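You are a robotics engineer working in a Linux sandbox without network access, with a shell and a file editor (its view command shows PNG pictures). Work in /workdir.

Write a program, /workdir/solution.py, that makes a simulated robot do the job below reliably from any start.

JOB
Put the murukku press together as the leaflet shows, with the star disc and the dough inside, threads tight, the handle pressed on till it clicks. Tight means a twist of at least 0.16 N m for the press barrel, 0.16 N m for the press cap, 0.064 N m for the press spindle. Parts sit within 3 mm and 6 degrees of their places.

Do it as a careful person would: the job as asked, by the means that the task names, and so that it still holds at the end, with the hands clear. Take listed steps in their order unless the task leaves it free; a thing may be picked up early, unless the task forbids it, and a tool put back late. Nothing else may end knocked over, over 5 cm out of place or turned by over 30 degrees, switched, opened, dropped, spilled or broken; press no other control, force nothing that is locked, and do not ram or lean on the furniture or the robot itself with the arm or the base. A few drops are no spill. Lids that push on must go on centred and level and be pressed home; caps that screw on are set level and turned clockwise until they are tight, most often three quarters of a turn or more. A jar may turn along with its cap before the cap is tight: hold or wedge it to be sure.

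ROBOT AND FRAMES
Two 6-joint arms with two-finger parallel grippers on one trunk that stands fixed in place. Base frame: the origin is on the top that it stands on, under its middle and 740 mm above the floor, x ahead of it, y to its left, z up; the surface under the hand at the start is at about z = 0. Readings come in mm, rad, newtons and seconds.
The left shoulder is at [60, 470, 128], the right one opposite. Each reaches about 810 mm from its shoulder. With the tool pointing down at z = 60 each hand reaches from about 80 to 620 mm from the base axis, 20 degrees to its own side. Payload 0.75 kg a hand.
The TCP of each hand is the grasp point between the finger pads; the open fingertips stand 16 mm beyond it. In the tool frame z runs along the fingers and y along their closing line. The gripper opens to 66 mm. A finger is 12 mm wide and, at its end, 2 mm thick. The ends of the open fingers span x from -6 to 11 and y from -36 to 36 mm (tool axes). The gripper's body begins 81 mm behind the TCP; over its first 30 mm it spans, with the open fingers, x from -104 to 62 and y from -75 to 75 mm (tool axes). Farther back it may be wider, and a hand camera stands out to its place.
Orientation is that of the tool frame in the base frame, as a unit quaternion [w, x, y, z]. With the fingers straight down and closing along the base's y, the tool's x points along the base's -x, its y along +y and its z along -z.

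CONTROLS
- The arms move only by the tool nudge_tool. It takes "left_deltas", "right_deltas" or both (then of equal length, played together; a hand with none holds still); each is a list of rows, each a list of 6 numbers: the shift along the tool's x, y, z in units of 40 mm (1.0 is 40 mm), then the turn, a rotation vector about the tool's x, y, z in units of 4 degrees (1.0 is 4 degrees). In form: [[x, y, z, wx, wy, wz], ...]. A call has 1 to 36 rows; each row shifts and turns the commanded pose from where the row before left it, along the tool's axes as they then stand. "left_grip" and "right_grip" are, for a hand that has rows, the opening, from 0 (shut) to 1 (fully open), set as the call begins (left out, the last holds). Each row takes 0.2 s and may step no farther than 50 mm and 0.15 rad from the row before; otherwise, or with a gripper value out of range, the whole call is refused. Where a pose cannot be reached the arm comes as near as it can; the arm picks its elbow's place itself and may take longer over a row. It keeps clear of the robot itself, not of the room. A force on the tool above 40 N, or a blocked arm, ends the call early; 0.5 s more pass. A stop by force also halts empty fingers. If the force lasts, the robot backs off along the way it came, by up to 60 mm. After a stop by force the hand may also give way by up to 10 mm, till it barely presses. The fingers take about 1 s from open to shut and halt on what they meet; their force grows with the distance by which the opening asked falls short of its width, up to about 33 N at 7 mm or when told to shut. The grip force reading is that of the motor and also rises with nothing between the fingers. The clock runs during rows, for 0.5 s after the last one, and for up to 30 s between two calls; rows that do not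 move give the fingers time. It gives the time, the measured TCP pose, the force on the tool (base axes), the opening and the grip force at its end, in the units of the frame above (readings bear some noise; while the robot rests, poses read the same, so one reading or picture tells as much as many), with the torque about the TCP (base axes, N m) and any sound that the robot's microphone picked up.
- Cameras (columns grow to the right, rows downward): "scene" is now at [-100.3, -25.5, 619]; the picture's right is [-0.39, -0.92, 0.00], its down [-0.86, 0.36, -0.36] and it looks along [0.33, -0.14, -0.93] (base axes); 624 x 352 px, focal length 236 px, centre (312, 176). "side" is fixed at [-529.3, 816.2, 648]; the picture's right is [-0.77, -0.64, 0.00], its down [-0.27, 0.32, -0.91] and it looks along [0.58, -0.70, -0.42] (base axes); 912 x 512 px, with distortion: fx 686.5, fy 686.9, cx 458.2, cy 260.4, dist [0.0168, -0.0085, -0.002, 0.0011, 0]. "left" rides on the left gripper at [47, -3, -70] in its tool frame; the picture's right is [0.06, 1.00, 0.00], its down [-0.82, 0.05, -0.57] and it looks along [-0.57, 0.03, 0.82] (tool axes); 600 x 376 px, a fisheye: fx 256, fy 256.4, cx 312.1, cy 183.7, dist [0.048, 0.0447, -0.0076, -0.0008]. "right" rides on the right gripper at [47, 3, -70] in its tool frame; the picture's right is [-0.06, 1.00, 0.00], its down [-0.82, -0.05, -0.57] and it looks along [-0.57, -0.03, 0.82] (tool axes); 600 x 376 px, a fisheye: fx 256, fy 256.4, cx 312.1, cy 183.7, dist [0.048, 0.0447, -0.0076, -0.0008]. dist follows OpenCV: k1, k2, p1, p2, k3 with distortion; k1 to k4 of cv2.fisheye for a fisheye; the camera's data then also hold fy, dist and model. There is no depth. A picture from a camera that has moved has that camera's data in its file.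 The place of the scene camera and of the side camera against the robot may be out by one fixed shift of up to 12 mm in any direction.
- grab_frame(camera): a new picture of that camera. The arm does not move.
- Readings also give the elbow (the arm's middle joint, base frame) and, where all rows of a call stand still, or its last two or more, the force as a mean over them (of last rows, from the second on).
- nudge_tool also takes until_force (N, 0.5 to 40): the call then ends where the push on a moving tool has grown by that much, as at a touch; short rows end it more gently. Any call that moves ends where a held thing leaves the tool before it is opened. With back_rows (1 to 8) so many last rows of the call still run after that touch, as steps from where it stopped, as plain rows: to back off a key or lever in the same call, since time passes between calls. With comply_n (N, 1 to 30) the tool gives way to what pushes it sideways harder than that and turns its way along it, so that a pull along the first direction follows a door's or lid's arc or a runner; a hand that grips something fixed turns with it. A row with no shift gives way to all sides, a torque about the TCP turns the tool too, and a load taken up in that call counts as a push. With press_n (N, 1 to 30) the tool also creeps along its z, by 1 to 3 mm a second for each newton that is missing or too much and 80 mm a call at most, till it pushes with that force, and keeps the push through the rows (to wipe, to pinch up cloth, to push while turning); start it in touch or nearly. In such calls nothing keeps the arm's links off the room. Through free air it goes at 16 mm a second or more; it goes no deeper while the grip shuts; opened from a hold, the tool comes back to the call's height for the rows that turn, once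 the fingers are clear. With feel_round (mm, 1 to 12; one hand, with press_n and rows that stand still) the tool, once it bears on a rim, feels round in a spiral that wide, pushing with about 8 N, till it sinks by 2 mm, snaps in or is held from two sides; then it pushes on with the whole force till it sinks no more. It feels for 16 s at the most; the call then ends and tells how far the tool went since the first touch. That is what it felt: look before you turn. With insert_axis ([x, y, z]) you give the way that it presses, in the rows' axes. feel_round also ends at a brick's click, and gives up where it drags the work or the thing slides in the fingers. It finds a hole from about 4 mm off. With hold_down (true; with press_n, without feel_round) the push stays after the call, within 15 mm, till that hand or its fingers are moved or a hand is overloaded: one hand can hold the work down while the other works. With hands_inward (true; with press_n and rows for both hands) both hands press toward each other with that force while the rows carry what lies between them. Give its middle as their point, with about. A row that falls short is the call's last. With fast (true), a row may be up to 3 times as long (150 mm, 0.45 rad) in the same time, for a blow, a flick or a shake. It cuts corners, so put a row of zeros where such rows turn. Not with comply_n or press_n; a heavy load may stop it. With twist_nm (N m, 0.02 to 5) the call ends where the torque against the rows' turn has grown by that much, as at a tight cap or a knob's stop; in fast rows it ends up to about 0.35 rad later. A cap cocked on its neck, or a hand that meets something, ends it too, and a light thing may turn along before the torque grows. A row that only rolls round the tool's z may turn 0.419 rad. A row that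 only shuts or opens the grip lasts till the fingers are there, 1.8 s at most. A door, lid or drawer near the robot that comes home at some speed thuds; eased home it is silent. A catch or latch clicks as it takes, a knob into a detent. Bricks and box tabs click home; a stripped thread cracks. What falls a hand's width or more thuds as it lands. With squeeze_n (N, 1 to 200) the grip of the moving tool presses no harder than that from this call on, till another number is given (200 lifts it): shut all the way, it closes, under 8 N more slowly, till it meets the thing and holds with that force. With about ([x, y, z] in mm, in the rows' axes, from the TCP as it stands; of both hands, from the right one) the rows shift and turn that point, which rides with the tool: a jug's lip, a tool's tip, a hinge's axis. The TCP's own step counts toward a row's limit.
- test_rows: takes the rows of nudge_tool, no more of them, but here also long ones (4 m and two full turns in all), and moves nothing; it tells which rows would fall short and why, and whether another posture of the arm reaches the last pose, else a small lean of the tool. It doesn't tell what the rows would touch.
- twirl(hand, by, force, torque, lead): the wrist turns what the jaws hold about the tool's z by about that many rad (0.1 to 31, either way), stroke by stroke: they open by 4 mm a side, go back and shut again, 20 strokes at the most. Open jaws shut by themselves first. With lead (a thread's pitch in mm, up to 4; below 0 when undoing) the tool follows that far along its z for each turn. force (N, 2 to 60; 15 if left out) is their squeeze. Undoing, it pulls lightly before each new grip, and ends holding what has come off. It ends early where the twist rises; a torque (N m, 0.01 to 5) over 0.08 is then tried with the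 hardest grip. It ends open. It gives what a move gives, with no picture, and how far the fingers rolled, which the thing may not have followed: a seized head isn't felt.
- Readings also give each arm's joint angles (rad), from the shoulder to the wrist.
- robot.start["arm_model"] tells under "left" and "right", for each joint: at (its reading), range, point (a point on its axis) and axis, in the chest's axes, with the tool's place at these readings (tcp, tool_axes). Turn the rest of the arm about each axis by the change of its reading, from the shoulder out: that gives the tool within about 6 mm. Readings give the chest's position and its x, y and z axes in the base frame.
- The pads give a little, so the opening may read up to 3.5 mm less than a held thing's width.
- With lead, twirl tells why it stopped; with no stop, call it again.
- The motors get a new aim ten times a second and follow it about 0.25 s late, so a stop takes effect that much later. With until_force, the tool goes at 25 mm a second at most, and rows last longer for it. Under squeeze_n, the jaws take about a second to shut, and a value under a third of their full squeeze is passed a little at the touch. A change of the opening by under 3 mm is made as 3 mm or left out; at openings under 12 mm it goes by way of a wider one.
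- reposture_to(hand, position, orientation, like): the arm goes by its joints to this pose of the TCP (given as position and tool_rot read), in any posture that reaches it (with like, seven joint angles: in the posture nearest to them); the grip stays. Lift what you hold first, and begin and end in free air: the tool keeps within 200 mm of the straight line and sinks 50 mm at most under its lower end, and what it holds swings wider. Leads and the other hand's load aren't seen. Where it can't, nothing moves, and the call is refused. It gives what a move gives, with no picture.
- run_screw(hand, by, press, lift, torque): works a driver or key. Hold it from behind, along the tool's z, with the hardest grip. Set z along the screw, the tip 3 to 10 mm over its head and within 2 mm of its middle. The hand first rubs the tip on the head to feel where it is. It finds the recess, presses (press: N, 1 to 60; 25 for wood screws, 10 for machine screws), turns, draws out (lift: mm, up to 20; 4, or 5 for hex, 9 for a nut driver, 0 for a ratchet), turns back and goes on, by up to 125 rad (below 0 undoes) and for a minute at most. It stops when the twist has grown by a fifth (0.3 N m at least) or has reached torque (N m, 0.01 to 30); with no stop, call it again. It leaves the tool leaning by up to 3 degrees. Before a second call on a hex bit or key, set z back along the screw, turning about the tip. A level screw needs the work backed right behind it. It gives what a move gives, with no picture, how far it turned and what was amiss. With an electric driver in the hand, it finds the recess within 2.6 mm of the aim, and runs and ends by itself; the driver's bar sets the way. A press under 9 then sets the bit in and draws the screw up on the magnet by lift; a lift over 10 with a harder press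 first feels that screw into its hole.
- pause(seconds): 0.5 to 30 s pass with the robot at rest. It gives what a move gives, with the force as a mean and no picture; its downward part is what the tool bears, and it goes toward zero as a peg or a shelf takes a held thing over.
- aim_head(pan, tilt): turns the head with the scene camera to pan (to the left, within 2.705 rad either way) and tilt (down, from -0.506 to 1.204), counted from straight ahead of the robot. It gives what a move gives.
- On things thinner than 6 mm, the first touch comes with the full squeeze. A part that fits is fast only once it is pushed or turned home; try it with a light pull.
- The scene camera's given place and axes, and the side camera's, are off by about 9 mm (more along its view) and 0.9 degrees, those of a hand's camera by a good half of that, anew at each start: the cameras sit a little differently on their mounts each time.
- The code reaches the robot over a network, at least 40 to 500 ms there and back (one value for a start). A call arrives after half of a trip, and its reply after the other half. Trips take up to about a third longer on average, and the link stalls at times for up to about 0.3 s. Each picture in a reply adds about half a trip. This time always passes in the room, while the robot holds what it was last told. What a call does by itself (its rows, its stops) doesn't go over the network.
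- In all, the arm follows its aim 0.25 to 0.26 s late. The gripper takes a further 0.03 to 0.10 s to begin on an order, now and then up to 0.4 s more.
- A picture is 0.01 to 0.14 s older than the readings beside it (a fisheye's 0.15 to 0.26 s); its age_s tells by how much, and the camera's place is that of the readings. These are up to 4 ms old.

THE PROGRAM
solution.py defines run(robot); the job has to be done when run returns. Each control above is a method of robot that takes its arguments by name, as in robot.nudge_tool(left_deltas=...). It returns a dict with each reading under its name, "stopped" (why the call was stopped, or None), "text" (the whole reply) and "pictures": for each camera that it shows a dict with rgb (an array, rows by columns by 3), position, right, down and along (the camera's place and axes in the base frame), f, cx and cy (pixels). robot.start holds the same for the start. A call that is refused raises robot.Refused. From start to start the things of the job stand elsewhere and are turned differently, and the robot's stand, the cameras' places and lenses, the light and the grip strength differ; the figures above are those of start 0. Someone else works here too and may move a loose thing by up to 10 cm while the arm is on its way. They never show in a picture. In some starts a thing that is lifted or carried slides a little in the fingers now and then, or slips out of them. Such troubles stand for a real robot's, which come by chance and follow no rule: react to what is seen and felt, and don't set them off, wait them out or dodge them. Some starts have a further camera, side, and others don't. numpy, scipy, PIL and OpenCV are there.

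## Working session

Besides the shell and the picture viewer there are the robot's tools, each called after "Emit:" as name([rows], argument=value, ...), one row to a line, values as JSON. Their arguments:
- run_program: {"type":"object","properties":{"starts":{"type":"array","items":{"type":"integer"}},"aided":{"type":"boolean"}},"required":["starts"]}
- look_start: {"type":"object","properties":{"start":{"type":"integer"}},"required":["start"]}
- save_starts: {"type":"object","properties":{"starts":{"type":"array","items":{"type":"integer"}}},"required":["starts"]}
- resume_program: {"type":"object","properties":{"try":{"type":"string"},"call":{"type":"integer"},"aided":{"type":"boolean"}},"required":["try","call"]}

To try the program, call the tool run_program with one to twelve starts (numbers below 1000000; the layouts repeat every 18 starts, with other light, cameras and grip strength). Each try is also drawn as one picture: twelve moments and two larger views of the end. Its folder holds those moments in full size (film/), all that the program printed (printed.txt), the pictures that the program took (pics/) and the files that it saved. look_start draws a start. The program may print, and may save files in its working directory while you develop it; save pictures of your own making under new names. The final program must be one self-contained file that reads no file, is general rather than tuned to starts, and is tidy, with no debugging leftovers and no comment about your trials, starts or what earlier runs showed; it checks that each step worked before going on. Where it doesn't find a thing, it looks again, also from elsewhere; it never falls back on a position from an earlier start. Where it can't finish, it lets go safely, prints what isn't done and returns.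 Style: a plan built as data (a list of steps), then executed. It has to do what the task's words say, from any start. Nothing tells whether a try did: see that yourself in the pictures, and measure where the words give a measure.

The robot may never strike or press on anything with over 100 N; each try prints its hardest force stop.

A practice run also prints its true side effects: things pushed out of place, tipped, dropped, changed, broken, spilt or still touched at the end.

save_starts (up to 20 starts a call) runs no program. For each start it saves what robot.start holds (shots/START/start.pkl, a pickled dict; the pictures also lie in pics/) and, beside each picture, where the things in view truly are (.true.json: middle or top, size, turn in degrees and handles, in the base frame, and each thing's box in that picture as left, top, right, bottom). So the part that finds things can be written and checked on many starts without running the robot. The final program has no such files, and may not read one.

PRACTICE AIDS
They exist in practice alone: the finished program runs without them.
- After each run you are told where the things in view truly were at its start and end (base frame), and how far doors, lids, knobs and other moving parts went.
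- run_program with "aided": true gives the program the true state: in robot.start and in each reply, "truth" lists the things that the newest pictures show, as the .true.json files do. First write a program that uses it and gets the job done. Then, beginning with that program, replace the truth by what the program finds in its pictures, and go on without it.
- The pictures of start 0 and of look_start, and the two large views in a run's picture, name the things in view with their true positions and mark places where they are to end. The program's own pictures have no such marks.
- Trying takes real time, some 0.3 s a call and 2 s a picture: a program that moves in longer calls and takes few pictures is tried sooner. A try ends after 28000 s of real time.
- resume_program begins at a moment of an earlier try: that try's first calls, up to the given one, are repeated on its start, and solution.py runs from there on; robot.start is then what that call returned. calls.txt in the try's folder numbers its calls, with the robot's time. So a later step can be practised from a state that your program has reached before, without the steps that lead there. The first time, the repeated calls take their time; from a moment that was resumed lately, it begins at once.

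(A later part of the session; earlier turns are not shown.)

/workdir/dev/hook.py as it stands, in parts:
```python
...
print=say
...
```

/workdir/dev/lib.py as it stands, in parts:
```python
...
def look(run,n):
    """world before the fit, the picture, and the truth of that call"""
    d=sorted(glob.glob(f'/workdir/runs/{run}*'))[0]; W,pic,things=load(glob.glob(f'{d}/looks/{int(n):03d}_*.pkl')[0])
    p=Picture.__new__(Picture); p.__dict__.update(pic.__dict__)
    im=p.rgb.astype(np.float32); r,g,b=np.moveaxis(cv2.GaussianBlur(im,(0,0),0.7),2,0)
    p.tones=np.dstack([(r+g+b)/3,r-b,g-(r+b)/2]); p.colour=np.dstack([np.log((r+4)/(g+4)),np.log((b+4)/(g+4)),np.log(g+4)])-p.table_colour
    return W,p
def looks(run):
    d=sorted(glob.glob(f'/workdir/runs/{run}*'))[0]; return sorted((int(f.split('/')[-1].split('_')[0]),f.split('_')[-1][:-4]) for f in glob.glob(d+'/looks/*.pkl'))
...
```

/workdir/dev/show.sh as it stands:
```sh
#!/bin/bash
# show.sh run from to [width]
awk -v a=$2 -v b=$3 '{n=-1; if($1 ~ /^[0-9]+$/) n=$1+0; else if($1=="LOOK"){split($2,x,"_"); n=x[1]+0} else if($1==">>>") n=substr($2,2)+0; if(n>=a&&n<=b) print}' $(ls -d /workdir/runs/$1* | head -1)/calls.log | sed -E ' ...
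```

View /workdir/v/a.png

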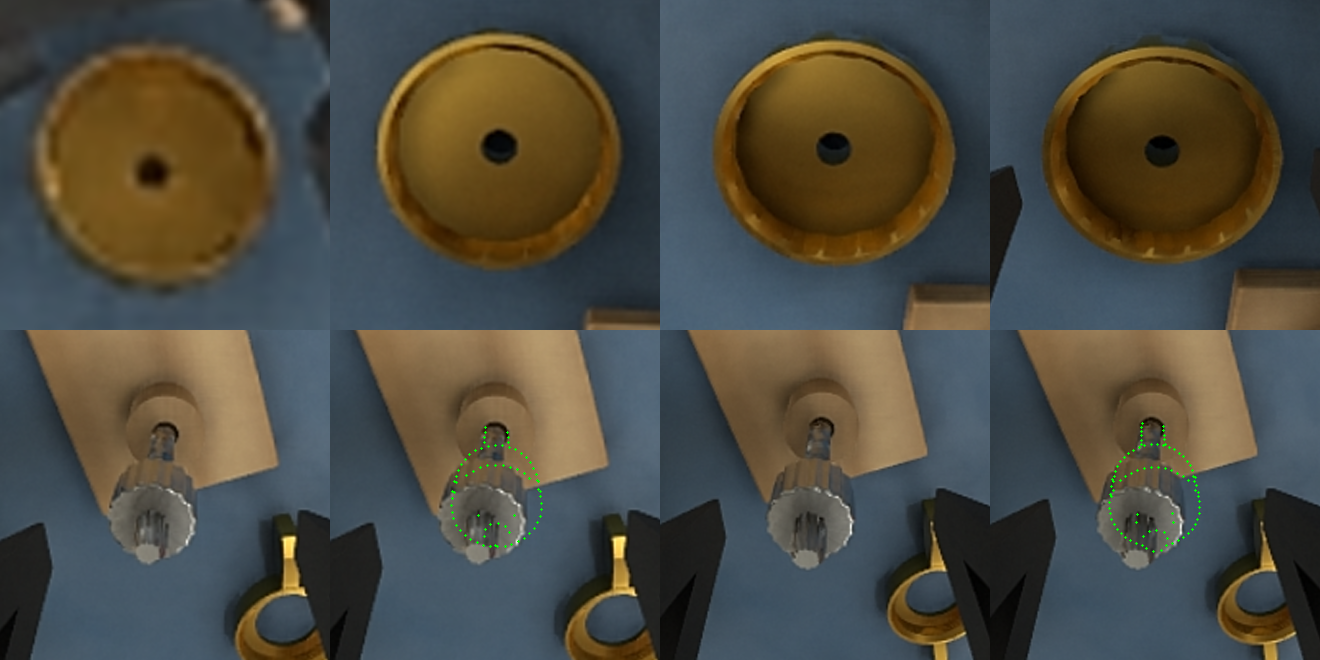

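```bash
cd /workdir && dev/show.sh 025_start0 440 542 175 | grep -v "^[0-9]* {[a-z]*: [1-9]} .* g=[0-9.]* $" | sed -E 's/ g=[0-9.]+//'; python3 - <<'E'
exec(open('/workdir/dev/lib.py').read())
W,p=look('025_start0',looks('025_start0')[3][0]); L=W.hands['left'].links; print(L.limits.T,L.points,L.axes,L.tool.p,L.zero)
E
```

```text
441 {right: 14} t=938.8 p=[235.4,-362.2,93.5] f=[0.8,-0.5,-0.5] w=16.8 
  L442_right d=0.3/0.0 hand:0.98[0.1,1.0,0.3]
>>> @442 fetch handle est[  95.2 -339.9   68.3] t0.6 y71 turned=0.00 | hand@442 [234, -361] yaw-103 z69 t2 ring@442 [106, -32] yaw-174 z0 t0
  L443_scene d=0.2/0.0 cap:0.74[-0.8,0.5,0.4] spin:0.83[-1.2,0.5,-0.1] ring:1.00[-0.9,0.5,0.5] MISS hand(m0.72,c0.5)
444 {right: 28} t=944.2 p=[187.3,-137.4,216.3] f=[0.1,-0.2,0.8] w=0.0 heard: thud | stopped in row 16 (right hand): the held thing left the tool; the commanded pose is 
>>> @444 set the handle onto the spindle: the handle slipped out of the right hand
445 {right: 1, right_grip: 1.0, sq: 200} t=945.8 p=[187.4,-137.4,216.3] f=[0.2,-0.1,0.1] w=65.5 
  L447_scene d=0.2/0.0 cap:0.81[-0.7,0.5,0.4] spin:0.76[-1.3,0.5,-0.1] ring:1.00[-0.8,0.5,0.5] MISS hand(m0.25,c1.0)!
  L448_scene d=0.2/0.0 cap:0.78[-0.7,0.5,0.4] spin:0.76[-1.3,0.5,-0.1] ring:1.00[-0.7,0.5,0.5] MISS hand(m0.25,c1.0)!
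449 {left: 36} t=956.9 p=[161.0,257.2,231.1] f=[1.0,-2.1,1.2] w=0.0 
451 {right: 24} t=964.5 p=[188.2,-134.8,166.0] f=[0.8,1.5,0.7] w=65.5 
  L452_right d=0.3/0.2 hand:0.91[0.8,3.2,-1.8]MOVED[95,97,8][60,114,-121] ring:0.90[-0.8,0.7,0.5]
453 {right: 1, right_grip: 0.65, sq: 200} t=966.9 p=[188.2,-134.6,166.1] f=[0.1,0.9,0.1] w=43.4 
  L456_right d=0.7/0.1 hand:0.93[0.3,2.5,-0.8]
  L458_right d=0.0/0.0 hand:0.95[-0.4,1.7,-0.8]
  L460_right d=0.1/0.0 hand:0.92[-0.6,1.7,-0.8]
  L462_right d=0.0/0.0 hand:0.77[-0.6,1.9,-0.8]
463 {right: 1, right_grip: 0.0, sq: 200} t=981.0 p=[275.9,-45.5,21.5] f=[-0.9,-2.4,0.7] w=16.8 
465 {right: 14} t=985.5 p=[277.5,-45.2,75.9] f=[0.2,2.4,-1.6] w=16.8 
  L466_right d=0.0/0.0 hand:0.93[-0.9,1.4,-1.0]
>>> @466 fetch handle est[171.9 -26.3  62.5] t90.0 y-169 turned=0.00 | hand@466 [273, -55] yaw-25 z55 t90 ring@466 [106, -32] yaw-174 z0 t0
  L467_scene d=0.1/0.0 cap:0.79[-0.8,0.6,0.4] spin:0.83[-1.4,0.6,-0.1] ring:1.00[-0.8,0.7,0.5]
468 {right: 36} t=994.7 p=[20.2,-50.6,267.5] f=[0.7,2.5,0.3] w=16.8 
469 {right: 20} t=999.4 p=[106.5,-45.6,238.2] f=[0.8,1.2,0.5] w=16.8 
  L470_right d=0.4/0.1 hand:0.89[-0.6,-0.0,0.2] cap:0.77[-1.3,0.6,0.4] spin:0.73[-1.9,0.6,-0.2] ring:0.82[-1.4,0.7,0.5]
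  L473_right d=0.4/0.3 hand:0.95[-0.6,0.2,-0.6] cap:0.75[-1.3,0.7,0.4] spin:0.78[-1.8,0.7,-0.2] ring:0.80[-1.4,0.8,0.5]
  L479_right d=0.6/0.1 hand:0.95[-0.9,1.1,-0.1] cap:0.76[-1.3,0.7,0.4] spin:0.70[-1.7,0.7,-0.2] ring:0.78[-1.3,0.8,0.5]
>>> @481 bring handle est[ -1.1   0.1 213.3] t0.6 y180 turned=0.00 | hand@481 [105, -32] yaw-174 z213 t1 ring@481 [106, -32] yaw-174 z0 t0
  L485_right d=0.3/0.1 hand:0.90[-1.5,0.9,-0.4] cap:0.71[-0.7,0.4,0.4] ring:0.75[-1.7,0.6,0.5]
487 {right: 1, right_grip: 0.38, sq: 200} t=1025.4 p=[99.7,-44.9,203.6] f=[-0.6,-1.2,0.7] w=24.8 
489 {right: 14} t=1029.9 p=[103.6,-91.0,216.0] f=[0.1,2.3,0.6] w=24.8 
>>> @489 STEP press the handle on till it clicks t=1029.9 cpu=68
>>> @489 set_on handle est[ -0.  -0. 197.] t0.0 y-179 turned=0.00 | hand@489 [105, -33] yaw180 z198 t0 ring@489 [105, -32] yaw-174 z0 t0
490 {left: 1, left_grip: 0.0, sq: 10} t=1030.9 p=[160.6,269.2,230.6] f=[-1.2,0.6,-0.2] w=0.0 
492 {left: 24} t=1037.4 p=[197.6,-39.7,41.6] f=[0.5,-1.5,-0.7] w=0.0 
  L493_left d=0.3/0.1 ring:0.81[-0.5,1.0,0.5]
  L497_left d=0.2/0.1 ring:0.77[-0.4,1.1,0.5]
498 {left: 10} t=1046.5 p=[166.1,-41.2,9.2] f=[-0.1,-0.2,-0.1] w=0.0 
500 {right: 1, right_grip: 1.0, sq: 200} t=1049.6 p=[103.4,-91.0,216.1] f=[-0.6,0.6,0.0] w=66.0 
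502 {right: 36} t=1058.6 p=[106.4,-32.5,252.1] f=[0.8,-1.4,-0.2] w=66.0 
  L504_right d=0.2/0.3 hand:0.87[-0.3,2.3,-1.4]MOVED[0,0,0][0,0,-8] cap:0.71[-0.2,1.3,0.5]
506 {right: 12} t=1064.7 p=[107.7,-29.7,219.2] f=[0.1,4.0,0.6] w=66.0 
509 {right: 1, right_grip: 0.0, sq: 200} t=1069.6 p=[107.7,-31.8,221.8] f=[0.0,0.2,0.2] w=16.8 
>>> @510 grip_in_press handle est[ -0.   -0.2 197.1] t0.1 y173 turned=0.00 | hand@510 [105, -32] yaw180 z198 t0 ring@510 [105, -32] yaw-174 z0 t0
  L511_left d=0.3/0.1 ring:0.66[-0.3,1.4,0.5]
  L513_right d=0.5/0.2 hand:0.94[-0.2,0.9,-1.0] cap:0.88[-0.5,1.2,0.5]
  L514_left d=0.2/0.1 ring:0.69[-0.6,1.3,0.5]
519 {right: 1, right_grip: 1.0, sq: 200} t=1081.5 p=[107.4,-32.4,221.2] f=[1.1,0.5,0.9] w=66.0 
521 {right: 10} t=1085.2 p=[107.1,-33.5,251.8] f=[-0.4,-0.2,-1.4] w=66.0 
523 {right: 24} t=1092.6 p=[106.9,-29.6,260.2] f=[-0.4,-2.5,-1.2] w=66.0 
  L524_right d=0.3/0.1 cap:0.81[-0.2,1.3,0.5] ring:0.98[-0.4,1.4,0.5] spin:0.80[-0.7,1.3,-0.2] MISS hand(m1.46,c0.4)
525 {right: 1, right_grip: 0.0, sq: 200} t=1094.9 p=[106.9,-29.5,260.3] f=[0.4,-2.7,-1.5] w=0.0 
533 {right: 5} t=1107.9 p=[107.6,-26.6,246.0] f=[0.7,-0.3,18.7] w=0.0 heard: snap
536 {right: 1, right_grip: 1.0, sq: 200} t=1113.5 p=[107.6,-28.1,261.8] f=[0.9,-0.3,0.0] w=66.0 
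  L539_right d=0.4/0.1 hand:0.94[-0.5,1.1,0.1] cap:0.88[-0.3,1.2,0.5]
>>> @539 inspect handle est[ -0.2  -0.1 196.6] t0.6 y179 turned=0.00 | hand@539 [105, -32] yaw-174 z197 t0 ring@539 [105, -32] yaw-174 z0 t0
>>> @539 STEP take the hands away t=1117.0 cpu=71
540 {right: 22} t=1122.8 p=[153.9,-272.7,230.8] f=[0.5,0.5,-0.3] w=66.0 
542 {left: 24} t=1130.5 p=[162.2,269.0,232.1] f=[-0.2,-1.1,0.3] w=0.0 
>>> @542 The press is assembled.
>>> @542 END t=1130.5 cpu=72
[[-3.1 -1.8  0.  -3.1 -1.8 -3.1]
 [ 3.1  1.2  3.1  3.1  2.2  3.1]] [[ 59.9 470.   80.1]
 [ 59.9 470.  128.1]
 [142.4 397.8 413.7]
 [292.9 266.1 411. ]
 [368.2 200.3 409.6]
 [366.2 201.9 304.9]] [[ 0.   0.  -1. ]
 [ 0.7  0.8  0. ]
 [ 0.7  0.8  0. ]
 [-0.8  0.7  0. ]
 [ 0.7  0.8 -0. ]
 [ 0.  -0.   1. ]] [364.5 203.4 209.9] [0.7 0.2 1.4 0.  1.6 0.7]
```

```bash
cd /workdir && ls && wc -l src/*.py && cat src/10_head.py src/20_picture.py src/30_shapes.py
```

```text
build.py
dev
mont.py
pics
runs
sheet.py
shots
solution.py
src
src_v1
src_v2
start0
v
   173 src/10_head.py
   150 src/20_picture.py
   241 src/30_shapes.py
   213 src/40_belief.py
   353 src/50_world.py
   267 src/60_arm.py
   691 src/70_job.py
  2088 total
"""Assemble the murukku press: ring, star disc, barrel, dough, piston, cap, spindle, handle.

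The joint readings are some degrees off, so one filter estimates the arms' errors, the cameras'
mounts and the poses of all things from the outlines that the pictures show. The job itself is
the list PLAN at the end of this file. Units are mm, rad and N; z points up.
"""
import contextlib
import functools
import itertools
import typing

import cv2
import numpy as np
from scipy.linalg import block_diag
from scipy.spatial.transform import Rotation

DEG = np.pi / 180
EX, EY, EZ = np.eye(3)
SIDE = {"left": 1, "right": -1}


class Failed(Exception):
    """A step did not work out."""


# ---------------------------------------------------------------------------------------------
# Geometry
# ---------------------------------------------------------------------------------------------

def rot(vector):
    return cv2.Rodrigues(np.array(vector, float).reshape(3, 1))[0]


def rotvec(matrix):
    return Rotation.from_matrix(matrix).as_rotvec()


def norm(v):
    return np.linalg.norm(v, axis=-1)


def unit(v):
    return v / (norm(v)[..., None] + 1e-12)


def wrap(angle, period=2 * np.pi):
    return (angle + period / 2) % period - period / 2


def heading(angle):
    return np.array([np.cos(angle), np.sin(angle), 0.0])


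def ramp(x, zero, one):
    return np.clip((x - zero) / (one - zero), 0, 1)


def twists(point, axes=np.eye(3)):
    """Twists (velocity at the origin, turn) of shifts along axes and turns about them at point."""
    return np.block([[axes, np.cross(point, axes.T).T], [np.zeros((3, 3)), axes]])


class Pose:
    def __init__(self, p=(0, 0, 0), R=np.eye(3)):
        self.p, self.R = np.array(p, float), R

    def __matmul__(self, other):
        if isinstance(other, Pose):
            return Pose(self.p + self.R @ other.p, self.R @ other.R)
        return np.asarray(other) @ self.R.T + self.p

    def local(self, points):
        return (points - self.p) @ self.R

    def inv(self):
        return Pose(-self.p @ self.R, self.R.T)

    def shifted(self, shift):
        return Pose(self.p + shift, self.R)

    def raised(self, dz):
        return self.shifted(dz * EZ)

    def moved(self, step):
        return Pose(self.p + step[:3], rot(step[3:]) @ self.R)

    def step_to(self, other):
        return np.r_[other.p - self.p, rotvec(other.R @ self.R.T)]

    @property
    def yaw(self):
        return np.arctan2(-self.R[0, 1], self.R[1, 1])

    @property
    def tilt(self):
        return np.arccos(np.clip(self.R[2, 2], -1, 1))


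def lattice(xs, ys, zs):
    return np.stack(np.meshgrid(xs, ys, zs, indexing="ij"), -1).reshape(-1, 3).astype(float)


def circle(radius, z, count=20):
    angle = (np.arange(count) + 0.3) * 2 * np.pi / count
    return np.c_[radius * np.cos(angle), radius * np.sin(angle), np.full(count, z)]


def spaced(low, high, pitch):
    return np.linspace(low, high, int(np.ceil((high - low) / pitch)) + 1)


def upright(p, yaw=0.0):
    return Pose(p, rot(yaw * EZ))


def hand_at(p, yaw, pitch=0.0):
    """Tool pose with the fingers down, its camera facing yaw, then pitched up toward yaw."""
    return Pose(p, rot(yaw * EZ) @ rot(-pitch * EY) @ np.diag([-1.0, 1.0, -1.0]))


def levelled(pose):
    """The tool pose nearest to this one that has both fingertips at one height."""
    fingers = pose.R[:, 2]
    return hand_at(pose.p, pose.yaw, np.arctan2(fingers @ heading(pose.yaw), -fingers[2]))


class Tube:
    """Solid of revolution about the z axis of frame."""

    def __init__(self, inner, outer, low, high, frame=Pose()):
        self.inner, self.outer, self.low, self.high, self.frame = inner, outer, low, high, frame

    def cuts(self, a, b, skin=0.3):
        """Which of the segments a-b pass through the solid."""
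        a = self.frame.local(a)
        d = self.frame.local(b) - a
        dz = np.where(abs(d[:, 2]) < 1e-9, 1e-9, d[:, 2])
        ends = (self.low + skin - a[:, 2]) / dz, (self.high - skin - a[:, 2]) / dz
        t0, t1 = np.maximum(np.minimum(*ends), 0), np.minimum(np.maximum(*ends), 1)
        near = np.clip(-(a[:, :2] * d[:, :2]).sum(1) / ((d[:, :2] ** 2).sum(1) + 1e-9), t0, t1)
        r0, r1, least = (norm(a[:, :2] + d[:, :2] * t[:, None]) for t in (t0, t1, near))
        in_wall = np.maximum(r0, r1) > self.inner + skin if self.inner else True
        return (t1 > t0) & (least < self.outer - skin) & in_wall

    def distance(self, points):
        p = self.frame.local(points)
        out = np.c_[norm(p[:, :2]) - self.outer, np.maximum(self.low - p[:, 2], p[:, 2] - self.high)]
        return norm(np.maximum(out, 0)) + np.minimum(out.max(1), 0)

    def surface(self):
        count = max(6, int(self.outer / 2))
        return self.frame @ np.vstack([circle(self.outer, z, count) for z in spaced(self.low, self.high, 16)])


class Box:
    def __init__(self, low, high, frame=Pose()):
        self.low, self.high, self.frame = np.array(low, float), np.array(high, float), frame

    def cuts(self, a, b, skin=0.3):
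        a = self.frame.local(a)
        d = self.frame.local(b) - a
        d = np.where(abs(d) < 1e-9, 1e-9, d)
        ends = (self.low + skin - a) / d, (self.high - skin - a) / d
        return np.minimum(np.maximum(*ends).min(1), 1) > np.maximum(np.minimum(*ends).max(1), 0)

    def distance(self, points):
        p = self.frame.local(points)
        out = np.maximum(self.low - p, p - self.high)
        return norm(np.maximum(out, 0)) + np.minimum(out.max(1), 0)

    def surface(self):
        points = lattice(*[spaced(low, high, 18) for low, high in zip(self.low, self.high)])
        return self.frame @ points[((points == self.low) | (points == self.high)).any(1)]
# ---------------------------------------------------------------------------------------------
# Pictures
# ---------------------------------------------------------------------------------------------

def band(x, a, b, c, d):
    return ramp(x, a, b) * ramp(x, d, c)


# How well a pixel fits a material, from log(R/G), log(B/G) and log(G), each less the table's.
MATERIALS = {
    "table": lambda a, b, g: band(a, -0.2, -0.1, 0.1, 0.2) * ramp(b, -0.22, -0.1) * ramp(g, -1.0, -0.6),
    "brass": lambda a, b, g: band(a, 0.05, 0.15, 0.68, 0.82) * ramp(b, -0.5, -0.72),
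    "yellow": lambda a, b, g: band(a, 0.05, 0.15, 0.65, 0.78) * ramp(b, -0.65, -0.85),
    "red": lambda a, b, g: ramp(a, 0.6, 0.85) * ramp(b, -0.62, -0.45),
    "orange": lambda a, b, g: band(a, 0.5, 0.65, 1.0, 1.15) * ramp(b, -0.4, -0.55),
    "brown": lambda a, b, g: band(a, 0.5, 0.62, 1.05, 1.25) * ramp(g, 0.1, -0.15) * ramp(b, -0.9, -0.7),
    "wood": lambda a, b, g: band(a, 0.25, 0.35, 0.58, 0.7) * band(b, -0.9, -0.75, -0.4, -0.28),
    "dough": lambda a, b, g: band(a, 0.1, 0.2, 0.43, 0.53) * band(b, -0.8, -0.66, -0.42, -0.3),
    "grey": lambda a, b, g: (band(a, 0.06, 0.15, 0.32, 0.42) * band(b, -0.48, -0.36, -0.12, -0.04)
                             * ramp(g, -0.6, -0.25)),
    "white": lambda a, b, g: band(a, 0.06, 0.15, 0.34, 0.42) * ramp(b, -0.45, -0.36) * ramp(g, 0.2, 0.4),
    "dark": lambda a, b, g: ramp(g, -0.3, -0.8) * ramp(a, 0.5, 0.35),
    "lit": lambda a, b, g: ramp(g, -0.75, -0.35),
    "bright": lambda a, b, g: ramp(g, -0.1, 0.3),
    "cool": lambda a, b, g: ramp(b, -0.5, -0.35) * ramp(a, 0.5, 0.38),
}


class Picture:
    """One camera frame: its lens, its colours and its edges. Points are in the camera's axes."""

    def __init__(self, camera, data, table_colour=None):
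        self.camera, self.rgb = camera, data["rgb"]
        self.height, self.width = self.rgb.shape[:2]
        self.lens = np.array(data["dist"]) if data.get("model") == "fisheye" else None
        self.focal = np.array([data["f"], data.get("fy", data["f"])])
        self.centre = np.array([data["cx"], data["cy"]])
        axes = np.stack([data["right"], data["down"], data["along"]], 1)
        self.given = Pose(data["position"], Rotation.from_matrix(axes).as_matrix())
        image = self.rgb.astype(np.float32)
        r, g, b = np.moveaxis(cv2.GaussianBlur(image, (0, 0), 0.7), 2, 0)
        self.tones = np.dstack([(r + g + b) / 3, r - b, g - (r + b) / 2])
        colour = np.dstack([np.log((r + 4) / (g + 4)), np.log((b + 4) / (g + 4)), np.log(g + 4)])
        self.table_colour = self._table_colour(colour, table_colour)
        self.colour = colour - self.table_colour
        self.maps = {}
        self.usable = np.zeros((self.height, self.width), np.uint8)
        self.usable[3:-3, 3:-3] = 1
        if self.lens is not None:
            rows, columns = np.indices(self.usable.shape)
            self.usable[np.hypot(columns - self.centre[0], rows - self.centre[1]) > 285] = 0

    @staticmethod
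    def _table_colour(colour, earlier):
        """The table top is the bluest large surface; it serves as the white balance."""
        pixels = colour[::3, ::3].reshape(-1, 3)
        pixels = pixels[pixels[:, 2] > 3.8]
        blueness = pixels[:, 1] - pixels[:, 0]
        level = np.percentile(blueness, 95) if len(pixels) else 0
        if level < 0.12:
            return np.float32([-0.19, 0.15, 4.6]) if earlier is None else earlier
        return np.median(pixels[abs(blueness - level + 0.03) < 0.08], axis=0)

    def material(self, name):
        if name not in self.maps:
            channels = np.moveaxis(self.colour, 2, 0)
            fits = [MATERIALS[m](*channels) for m in name.split("|")]
            self.maps[name] = np.max(fits, axis=0).astype(np.float32)
        return self.maps[name]

    def over_table(self, pixels):
        top = cv2.morphologyEx((self.material("table") > 0.7).astype(np.uint8), cv2.MORPH_OPEN, np.ones((7, 7)))
        if top.any():
            cv2.fillConvexPoly(top, cv2.convexHull(cv2.findNonZero(top)), 1)
        return self.sample(top & self.usable, pixels, cv2.INTER_NEAREST) > 0

    def grain(self, blur):
        """The direction of the edges, as cosine and sine of twice the normal's angle."""
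        if blur not in self.maps:
            dy, dx = np.gradient(self.tones, axis=(0, 1))
            grain = np.dstack([(dx * dx - dy * dy).sum(2), (2 * dx * dy).sum(2)])
            grain = cv2.GaussianBlur(grain / (norm(grain)[..., None] + 25), (0, 0), blur)
            self.maps[blur] = grain * max(1, blur / 2)
        return self.maps[blur]

    def _bend(self, angle):
        k, square = self.lens, angle * angle
        return angle * (1 + square * (k[0] + square * (k[1] + square * (k[2] + square * k[3]))))

    def project(self, X):
        if self.lens is None:
            scale = 1 / np.maximum(X[..., 2], 1e-3)
        else:
            off = np.hypot(X[..., 0], X[..., 1]) + 1e-9
            angle = np.arctan2(off, X[..., 2])
            scale = (self._bend(np.minimum(angle, 1.4)) + np.maximum(angle - 1.4, 0)) / off
        return self.centre + self.focal * X[..., :2] * scale[..., None]

    def ray(self, pixels):
        x = (np.asarray(pixels, float) - self.centre) / self.focal
        if self.lens is None:
            return unit(np.concatenate([x, np.ones_like(x[..., :1])], -1))
        angles = np.linspace(0, 1.4, 400)
        angle = np.interp(norm(x), self._bend(angles), angles)[..., None]
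        return np.concatenate([unit(x) * np.sin(angle), np.cos(angle)], -1)

    @staticmethod
    def sample(image, pixels, how=cv2.INTER_LINEAR):
        count = pixels.size // 2
        sheet = np.zeros((count // 256 + 1, 256, 2), np.float32)
        sheet.reshape(-1, 2)[:count] = np.clip(pixels, -9, 9999).reshape(-1, 2)
        values = cv2.remap(image, sheet, None, how).reshape(-1, *image.shape[2:])
        return values[:count].reshape(pixels.shape[:-1] + image.shape[2:])

    def shows(self, pixels):
        return self.sample(self.usable, pixels, cv2.INTER_NEAREST) > 0

    def blank(self, outline):
        """Leave out what lies within a closed outline."""
        mask = np.zeros_like(self.usable)
        cv2.fillPoly(mask, [np.round(np.clip(self.project(outline), -3000, 3000)).astype(np.int32)], 1)
        self.usable[cv2.dilate(mask, np.ones((7, 7), np.uint8)) > 0] = 0

    def across(self, X, T):
        """Pixels of the points X, and the tangents T and outward normals as they show there."""
        at = self.project(X)
        along = unit(self.project(X + 0.05 * T) - at)
        return at, along, np.stack([-along[..., 1], along[..., 0]], -1)

    def edges(self, X, T, reach):
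        """Seek an edge across each outline point; give its plane through the lens and a weight."""
        at, along, out = self.across(X, T)
        steps = np.arange(-reach - 1, reach + 1.01, 0.5)
        grid = (at[:, None, None] + out[:, None, None] * steps[:, None, None]
                + along[:, None, None] * np.array([[-1.0], [0.0], [1.0]]))
        tones = self.sample(self.tones, grid).mean(2)
        slope, steps = norm(tones[:, 2:] - tones[:, :-2]), steps[1:-1]
        middle = slope[:, 1:-1]
        peaks = (middle >= slope[:, 2:]) & (middle > slope[:, :-2])
        merit = peaks * np.sqrt(middle) * np.exp(-(steps[1:-1] / reach) ** 2)
        i, k = np.arange(len(X)), merit.argmax(1) + 1
        before, top, after = slope[i, k - 1], slope[i, k], slope[i, k + 1]
        offset = steps[k] + np.clip(0.25 * (before - after) / np.minimum(before - 2 * top + after, -1e-6),
                                    -0.5, 0.5)
        edge = at + out * offset[:, None]
        ray = self.ray(edge)
        planes = unit(np.cross(ray, self.ray(edge + 0.5 * along)))
        return planes, ramp(top, 2, 9) * (merit.max(1) > 0)


# ---------------------------------------------------------------------------------------------
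# The things: origin at the middle of the underside, z along the axis
# ---------------------------------------------------------------------------------------------

def rim(radius, z, hole=False, frame=Pose()):
    """A circular edge. Outlines give points and tangents that have the material on their left."""
    def outline(eye, spacing):
        points = circle(radius, z, int(np.clip(2 * np.pi * radius / spacing, 10, 80)))
        tangents = unit(np.cross(EZ, points)) * np.sign(frame.local(eye)[2] - z) * (-1 if hole else 1)
        return frame @ points, tangents @ frame.R.T
    return outline


def wall(radius, low, high, frame=Pose(), flare=0.0):
    """The two side lines of a cylinder as the eye sees them; flare widens it toward its high end."""
    def outline(eye, spacing):
        eye = frame.local(eye)
        away, abreast = np.hypot(*eye[:2]), radius + flare * (eye[2] - low) / (high - low)
        if away < 1.25 * abs(abreast):
            return np.zeros((0, 3)), np.zeros((0, 3))
        seen = (high - low) * away / norm(eye - (low + high) / 2 * EZ)
        count = int(np.clip(seen / spacing, 1, 25))
        shares = (np.arange(count)[:, None] + 0.5) / count
        points, tangents = [], []
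        for side in (1, -1):
            out = heading(np.arctan2(eye[1], eye[0]) + side * np.arccos(abreast / away))
            along = flare * out + (high - low) * EZ
            points.append(radius * out + low * EZ + shares * along)
            tangents.append(np.tile(side * unit(along), (count, 1)))
        return frame @ np.vstack(points), np.vstack(tangents) @ frame.R.T
    return outline


def line(a, b):
    a, b = np.array(a, float), np.array(b, float)

    def outline(eye, spacing):
        count = int(np.clip(norm(b - a) / spacing / 1.3, 2, 25))
        return a + np.outer((np.arange(count) + 0.5) / count, b - a), np.tile(unit(b - a), (count, 1))
    return outline


def chain(*corners):
    return [line(a, b) for a, b in zip(corners, corners[1:])]


def half_turned(corners):
    return [(-x, -y, z) for x, y, z in corners]


class Shape:
    """Solids hide and obstruct, outlines are fitted to edges, patches are matched by colour.

    Patches off the solids tell what lies round the thing where it rests, which is in the pose
    given by rest, turned about the vertical. It looks the same again after a turn by period.
    """

    def __init__(self, height, solids, outlines=(), patches=(), period=None, rest=Pose()):
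        self.height, self.solids, self.outlines, self.period, self.rest = height, solids, outlines, period, rest
        self.patches = [(material, np.vstack(points)) for material, *points in patches]
        self.own = [patch for patch in self.patches if self.distance(patch[1]).mean() < 1.5]

    def cuts(self, a, b, skin=0.3):
        return np.any([solid.cuts(a, b, skin) for solid in self.solids], axis=0)

    def distance(self, points):
        return np.min([solid.distance(points) for solid in self.solids], axis=0)

    def surface(self):
        return np.vstack([solid.surface() for solid in self.solids])

    def bounds(self):
        return self.surface.min(0) - 4, self.surface.max(0) + 4

    def gap(self, points, far=40):
        """Least distance of the points from the shape, up to far."""
        near = points[((points > self.bounds[0] - far) & (points < self.bounds[1] + far)).all(1)]
        return self.distance(near).min(initial=far) if len(near) else far


class Squashed(Shape):
    """A soft thing's shape, narrowed along its y."""

    def __init__(self, shape, ratio):
        self.scale = np.array([1, ratio, 1])
        super().__init__(shape.height, shape.solids, [functools.partial(self._outline, o) for o in shape.outlines],
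                         [(material, points * self.scale) for material, points in shape.own])

    def _outline(self, outline, eye, spacing):
        points, tangents = outline(eye / self.scale, spacing)
        return points * self.scale, unit(tangents * self.scale)

    def cuts(self, a, b, skin=0.3):
        return super().cuts(a / self.scale, b / self.scale, skin)


def board(length, extras=()):
    x, y = length / 2, 40
    corners = [(x, y), (-x, y), (-x, -y), (x, -y), (x, y)]
    along = np.linspace(8 - x, x - 8, 9)
    return Shape(
        10, [Box((-x, -y, 0), (x, y, 10)), *extras],
        [edge for z in (0, 10) for edge in chain(*[c + (z,) for c in corners])],
        [("wood", lattice(along, [-33, 33], [10])),
         ("wood", lattice([6 - x, x - 6], [-30, -22, 22, 30], [10])),
         ("table", lattice(along, [-50, 50], [3])),
         ("table", lattice([-x - 10, x + 10], [-25, 0, 25], [3]))], period=np.pi)


def toppled(name, rest, patches):
    shape = SHAPES[name]
    return Shape(shape.height, shape.solids, shape.outlines, patches, 2 * np.pi, rest)


def crest(radius, zs):
    """Points on the -x side of a cylinder."""
    return np.array([z * EZ - radius * heading(angle) for z in zs for angle in (-0.6, 0, 0.6)])


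WING_TOP = [(33, -4, 15), (54, -4, 24), (62, -4, 20), (62, 4, 20), (54, 4, 24), (33, 4, 15)]
WING_SLOPE = Pose((54, 0, 24), rot(-23.2 * DEG * EY))
BAR = [Pose((0, 0, 23.4), rot(turn * DEG * EY)) for turn in (90, -90)]
SOCKET = Pose((-75, 0, 12))
LEAFLET_FACE = Pose((0, 0, 0), rot(31 * DEG * EY))

SHAPES = {
    "ring": Shape(
        15,
        [Tube(25.4, 30, 0, 12), Tube(28, 30, 12, 15), Tube(17.5, 30, 0, 4)]
        + [solid for turn in (Pose(), upright((0, 0, 0), np.pi)) for solid in (
            Box((30, -4, 0), (62, 4, 14), turn), Box((-25, -4, -10), (0, 4, 0), turn @ WING_SLOPE),
            Box((48, -4, 0), (62, 4, 20), turn))],
        [rim(30, 15), rim(30, 0), rim(17.5, 4, hole=True), wall(30, 1, 14),
         *chain(*WING_TOP), *chain(*half_turned(WING_TOP))],
        [("brass", circle(21, 4.4, 12), circle(28.8, 15.4), circle(30.4, 8)),
         ("brass", [(s * x, 0, z) for s in (1, -1) for x, z in ((38, 18), (45, 21), (52, 24), (57, 23))]),
         ("table|brass", circle(9, 2, 8)),
         ("table", lattice([-48, 48], [-16, 16], [8]), lattice([-16, 0, 16], [-39, 39], [6]))], period=np.pi),
    "disc": Shape(
        3, [Tube(0, 24.5, 0, 3)], [rim(24.5, 3), rim(24.5, 0)],
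        [("yellow", circle(14, 3, 10), circle(20.5, 3)), ("table|wood|grey|dark", circle(30, 1))]),
    "barrel": Shape(
        105, [Tube(23.2, 25, 0, 91), Tube(23.2, 24.3, 91, 105)],
        [rim(23.2, 105.2, hole=True), rim(24.3, 105.3), wall(25.1, 10, 88), rim(25, 0)],
        [("dark", circle(8, 105, 8), circle(17, 105, 14)), ("lit", circle(24, 105.4, 24)),
         ("cool", circle(24, 105.4)), ("lit", circle(33, 105))]),
    "dough": Shape(
        70, [Tube(0, 18.7, 4, 66), Tube(0, 14.9, 0, 70)],
        [rim(18.7, 66), rim(14.9, 70.3), rim(18.7, 4), wall(18.8, 5, 64)],
        [("dough", circle(6, 70.4, 6), circle(12, 70.4, 12)), ("dough|wood", circle(19.1, 45), circle(19.1, 20)),
         ("bright", circle(9, 72, 10)), ("cool", circle(27, 66), circle(30, 6))]),
    "piston": Shape(
        31, [Tube(0, 21, 0, 18), Tube(0, 7, 18, 31)], [rim(21, 18), rim(21, 0), wall(21, 1, 17), rim(7, 31)],
        [("red", circle(11, 18.4, 8), circle(17, 18.4, 14)), ("cool", circle(27, 15))]),
    "cap": Shape(
        26, [Tube(4.5, 28.5, 0, 15), Tube(4.5, 10, 15, 23), Tube(7, 10, 23, 26)],
        [rim(28.5, 15), rim(28.8, 0), wall(28.8, 1, 14), rim(10, 26), rim(7, 26, hole=True)],
        [("brass", circle(24, 15.4)), ("brass", circle(14, 15.4, 12)), ("table|dark", circle(36, 12))]),
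    "spindle": Shape(
        101, [Tube(0, 4, 0, 97), Tube(0, 2.7, 97, 101), Tube(0, 10.8, 72.4, 87.2)],
        [rim(10.8, 87.2), rim(10.8, 72.4), wall(11, 73, 86), wall(4, 3, 70), wall(4.1, 88, 96), rim(2.7, 101)],
        [("grey", circle(6.5, 87.6, 8), circle(9, 87.6, 12)), ("table|wood|brass", circle(15.5, 84))]),
    "handle": Shape(
        32, [Tube(0, 8.8, 0, 16)] + [solid for half in BAR for solid in (
            Tube(0, 7.4, 0, 50, half), Tube(0, 8.4, 0, 6, half), Tube(0, 8.5, 42, 50, half), Tube(0, 6, 50, 55, half))],
        [rim(8.9, 0), wall(8.9, 1, 11)] + [outline for half in BAR for outline in (
            wall(8.9, 0, 20, half, -1.6), wall(7.3, 20, 50, half, 1.6), wall(8.9, 50, 55, half, -2.9),
            rim(6, 55, frame=half))],
        [("brown", lattice(np.linspace(-36, 36, 7), [-3, 3], [32.4])),
         ("brown", lattice([-50, -46, 46, 50], [-2, 2], [32.4])),
         ("table|wood|grey", lattice([-44, -28, 28, 44], [-15, 15], [24])),
         ("table|wood|grey", lattice([-63, 63], [-3, 3], [24]))], period=np.pi),
    "saucer": Shape(12, [Tube(0, 40, 0, 5), Tube(55, 61.1, 10.5, 12)], [rim(61.1, 12)],
                    [("grey", circle(44, 9), circle(55, 12.4)), ("table", circle(69, 10))]),
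    "disc holder": board(250, [Tube(0, 12, 10, 26, Pose((x, 0, 0))) for x in (-83, 0, 83)]
                         + [Tube(0, 24.5, 26, 28.5, Pose((x, 0, 0))) for x in (-83, 83)]),
    "spindle holder": board(220, [Tube(4.5, 14, -2, 26, SOCKET), Tube(0, 3.5, 10, 22, Pose((40, 0, 0)))]),
    "leaflet": Shape(
        0, [Box((0, -210, 0), (5, 210, 310), LEAFLET_FACE), Box((0, -210, 0), (190, 210, 4))], [],
        [("white", LEAFLET_FACE @ lattice([-1], np.linspace(-196, 196, 11), [14])),
         ("table", lattice([-14], np.linspace(-196, 196, 11), [0])),
         ("white", LEAFLET_FACE @ lattice([-1], [-196, 196], [14, 40, 70, 100])),
         ("table|dark", LEAFLET_FACE @ lattice([-1], [-228, 228], [10, 30, 55, 80]))], period=2 * np.pi),
}

TOPPLED = {
    "dough": toppled("dough", Pose((-35, 0, 18.7), rot(90 * DEG * EY)), [
        ("dough", crest(19.1, [10, 22, 35, 48, 60])), ("bright", crest(21, [15, 35, 55])),
        ("cool", lattice([0], [-27, 27], [10, 35, 60]), lattice([-4], [-8, 8], [-12, 82]))]),
    "spindle": toppled("spindle", Pose((-60, 0, 4), rot(84.6 * DEG * EY)), [
        ("grey", crest(4.3, np.linspace(6, 66, 6))), ("grey", crest(11.1, [75, 80, 85])),
        ("table|wood", lattice([0], [-9, 9], np.linspace(6, 62, 5))),
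        ("table|wood", lattice([0], [-17, 17], [76, 84]), lattice([0], [-10, 10], [97]))]),
    "handle": toppled("handle", Pose((0, 20, 8.8), rot(90 * DEG * EX)), [
        ("brown", lattice(np.linspace(-48, 48, 9), [8.9], [21, 26])), ("brass", lattice([-4, 0, 4], [9.2], [3, 7, 10])),
        ("table|wood|grey", lattice([-44, -28, 28, 44], [0], [8, 39]), lattice([-63, 63], [0], [21, 26]))]),
}

# Corners of one finger at opening 0 (tool axes): tip, tip's far corner, far edge, outer edge.
TIP, FAR_TIP, FAR_EDGE, OUTER_EDGE = np.array(
    [(8.71, 0.42, 16.32), (-1.03, -0.13, 14.94), (-23.29, 6.1, -45.35), (16.5, 20.21, -25.38)])


def both_fingers(points, width):
    return [(points + width / 2 * EY) * (1, side, 1) for side in (1, -1)]


def open_fingers(width):
    """The fingers as the camera on the same hand sees them."""
    corners = TIP + 0.7 * (OUTER_EDGE - TIP), TIP, FAR_TIP, FAR_TIP + 0.75 * (FAR_EDGE - FAR_TIP)
    one, other = both_fingers(np.array(corners), width)
    inside = np.vstack([np.linspace(TIP + (-4, 1, -6), FAR_EDGE + (4, 2, 12), 10),
                        np.linspace(TIP + (0, 1, -10), OUTER_EDGE + (-2, -5, 10), 8)])
    beside = np.vstack([np.linspace(FAR_TIP + (-3, -3, 0), FAR_EDGE + (0, -6, 15), 10),
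                        np.linspace(TIP + (0, 3, 3), OUTER_EDGE + (-1, -2, 14), 8)])
    return Shape(0, [Box((0, 0, -90), (1, 1, -89))], chain(*one) + chain(*other[::-1]),
                 [("dark", *both_fingers(inside, width)), ("lit", *both_fingers(beside, width))])


def finger_outlines(width):
    corners = np.array([TIP, OUTER_EDGE + (1, -3, 3), (22, 50, -22), (22, 55, -60), (-30, 60, -66),
                        (-30, 7, -66), FAR_EDGE, FAR_TIP, TIP])
    return both_fingers(np.vstack([np.linspace(a, b, 10) for a, b in zip(corners, corners[1:])]), width)


@functools.lru_cache(maxsize=None)
def hand_shape(width):
    """The gripper in the tool's axes, with the camera block on its -x side."""
    def finger(x0, x1, y0, y1, z0, z1):
        return [Box((x0, width / 2 + y0, z0), (x1, width / 2 + y1, z1)),
                Box((x0, -width / 2 - y1, z0), (x1, -width / 2 - y0, z1))]
    return Shape(0, finger(-5, 11, 0, 6, 2, 16) + finger(-10, 14, 0, 13, -12, 2) + finger(-16, 17, 0, 21, -27, -12)
                 + finger(-24, 20, 4, 32, -50, -27) + finger(-27, 20, 6, 42, -81, -50)
                 + [Box((-35, -75, -112), (25, 75, -81)), Box((-110, -22, -145), (-20, 22, -95)),
                    Box((25, -16, -100), (62, 16, -64)), Box((-32, -34, -235), (32, 34, -112))])


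MAST = Shape(0, [Tube(0, 50, 0, 44), Tube(0, 38, 44, 105),
                 Box((-19, -19, -10), (19, 19, 520), Pose((-15, 0, 105), rot(-18.2 * DEG * EY)))])
```

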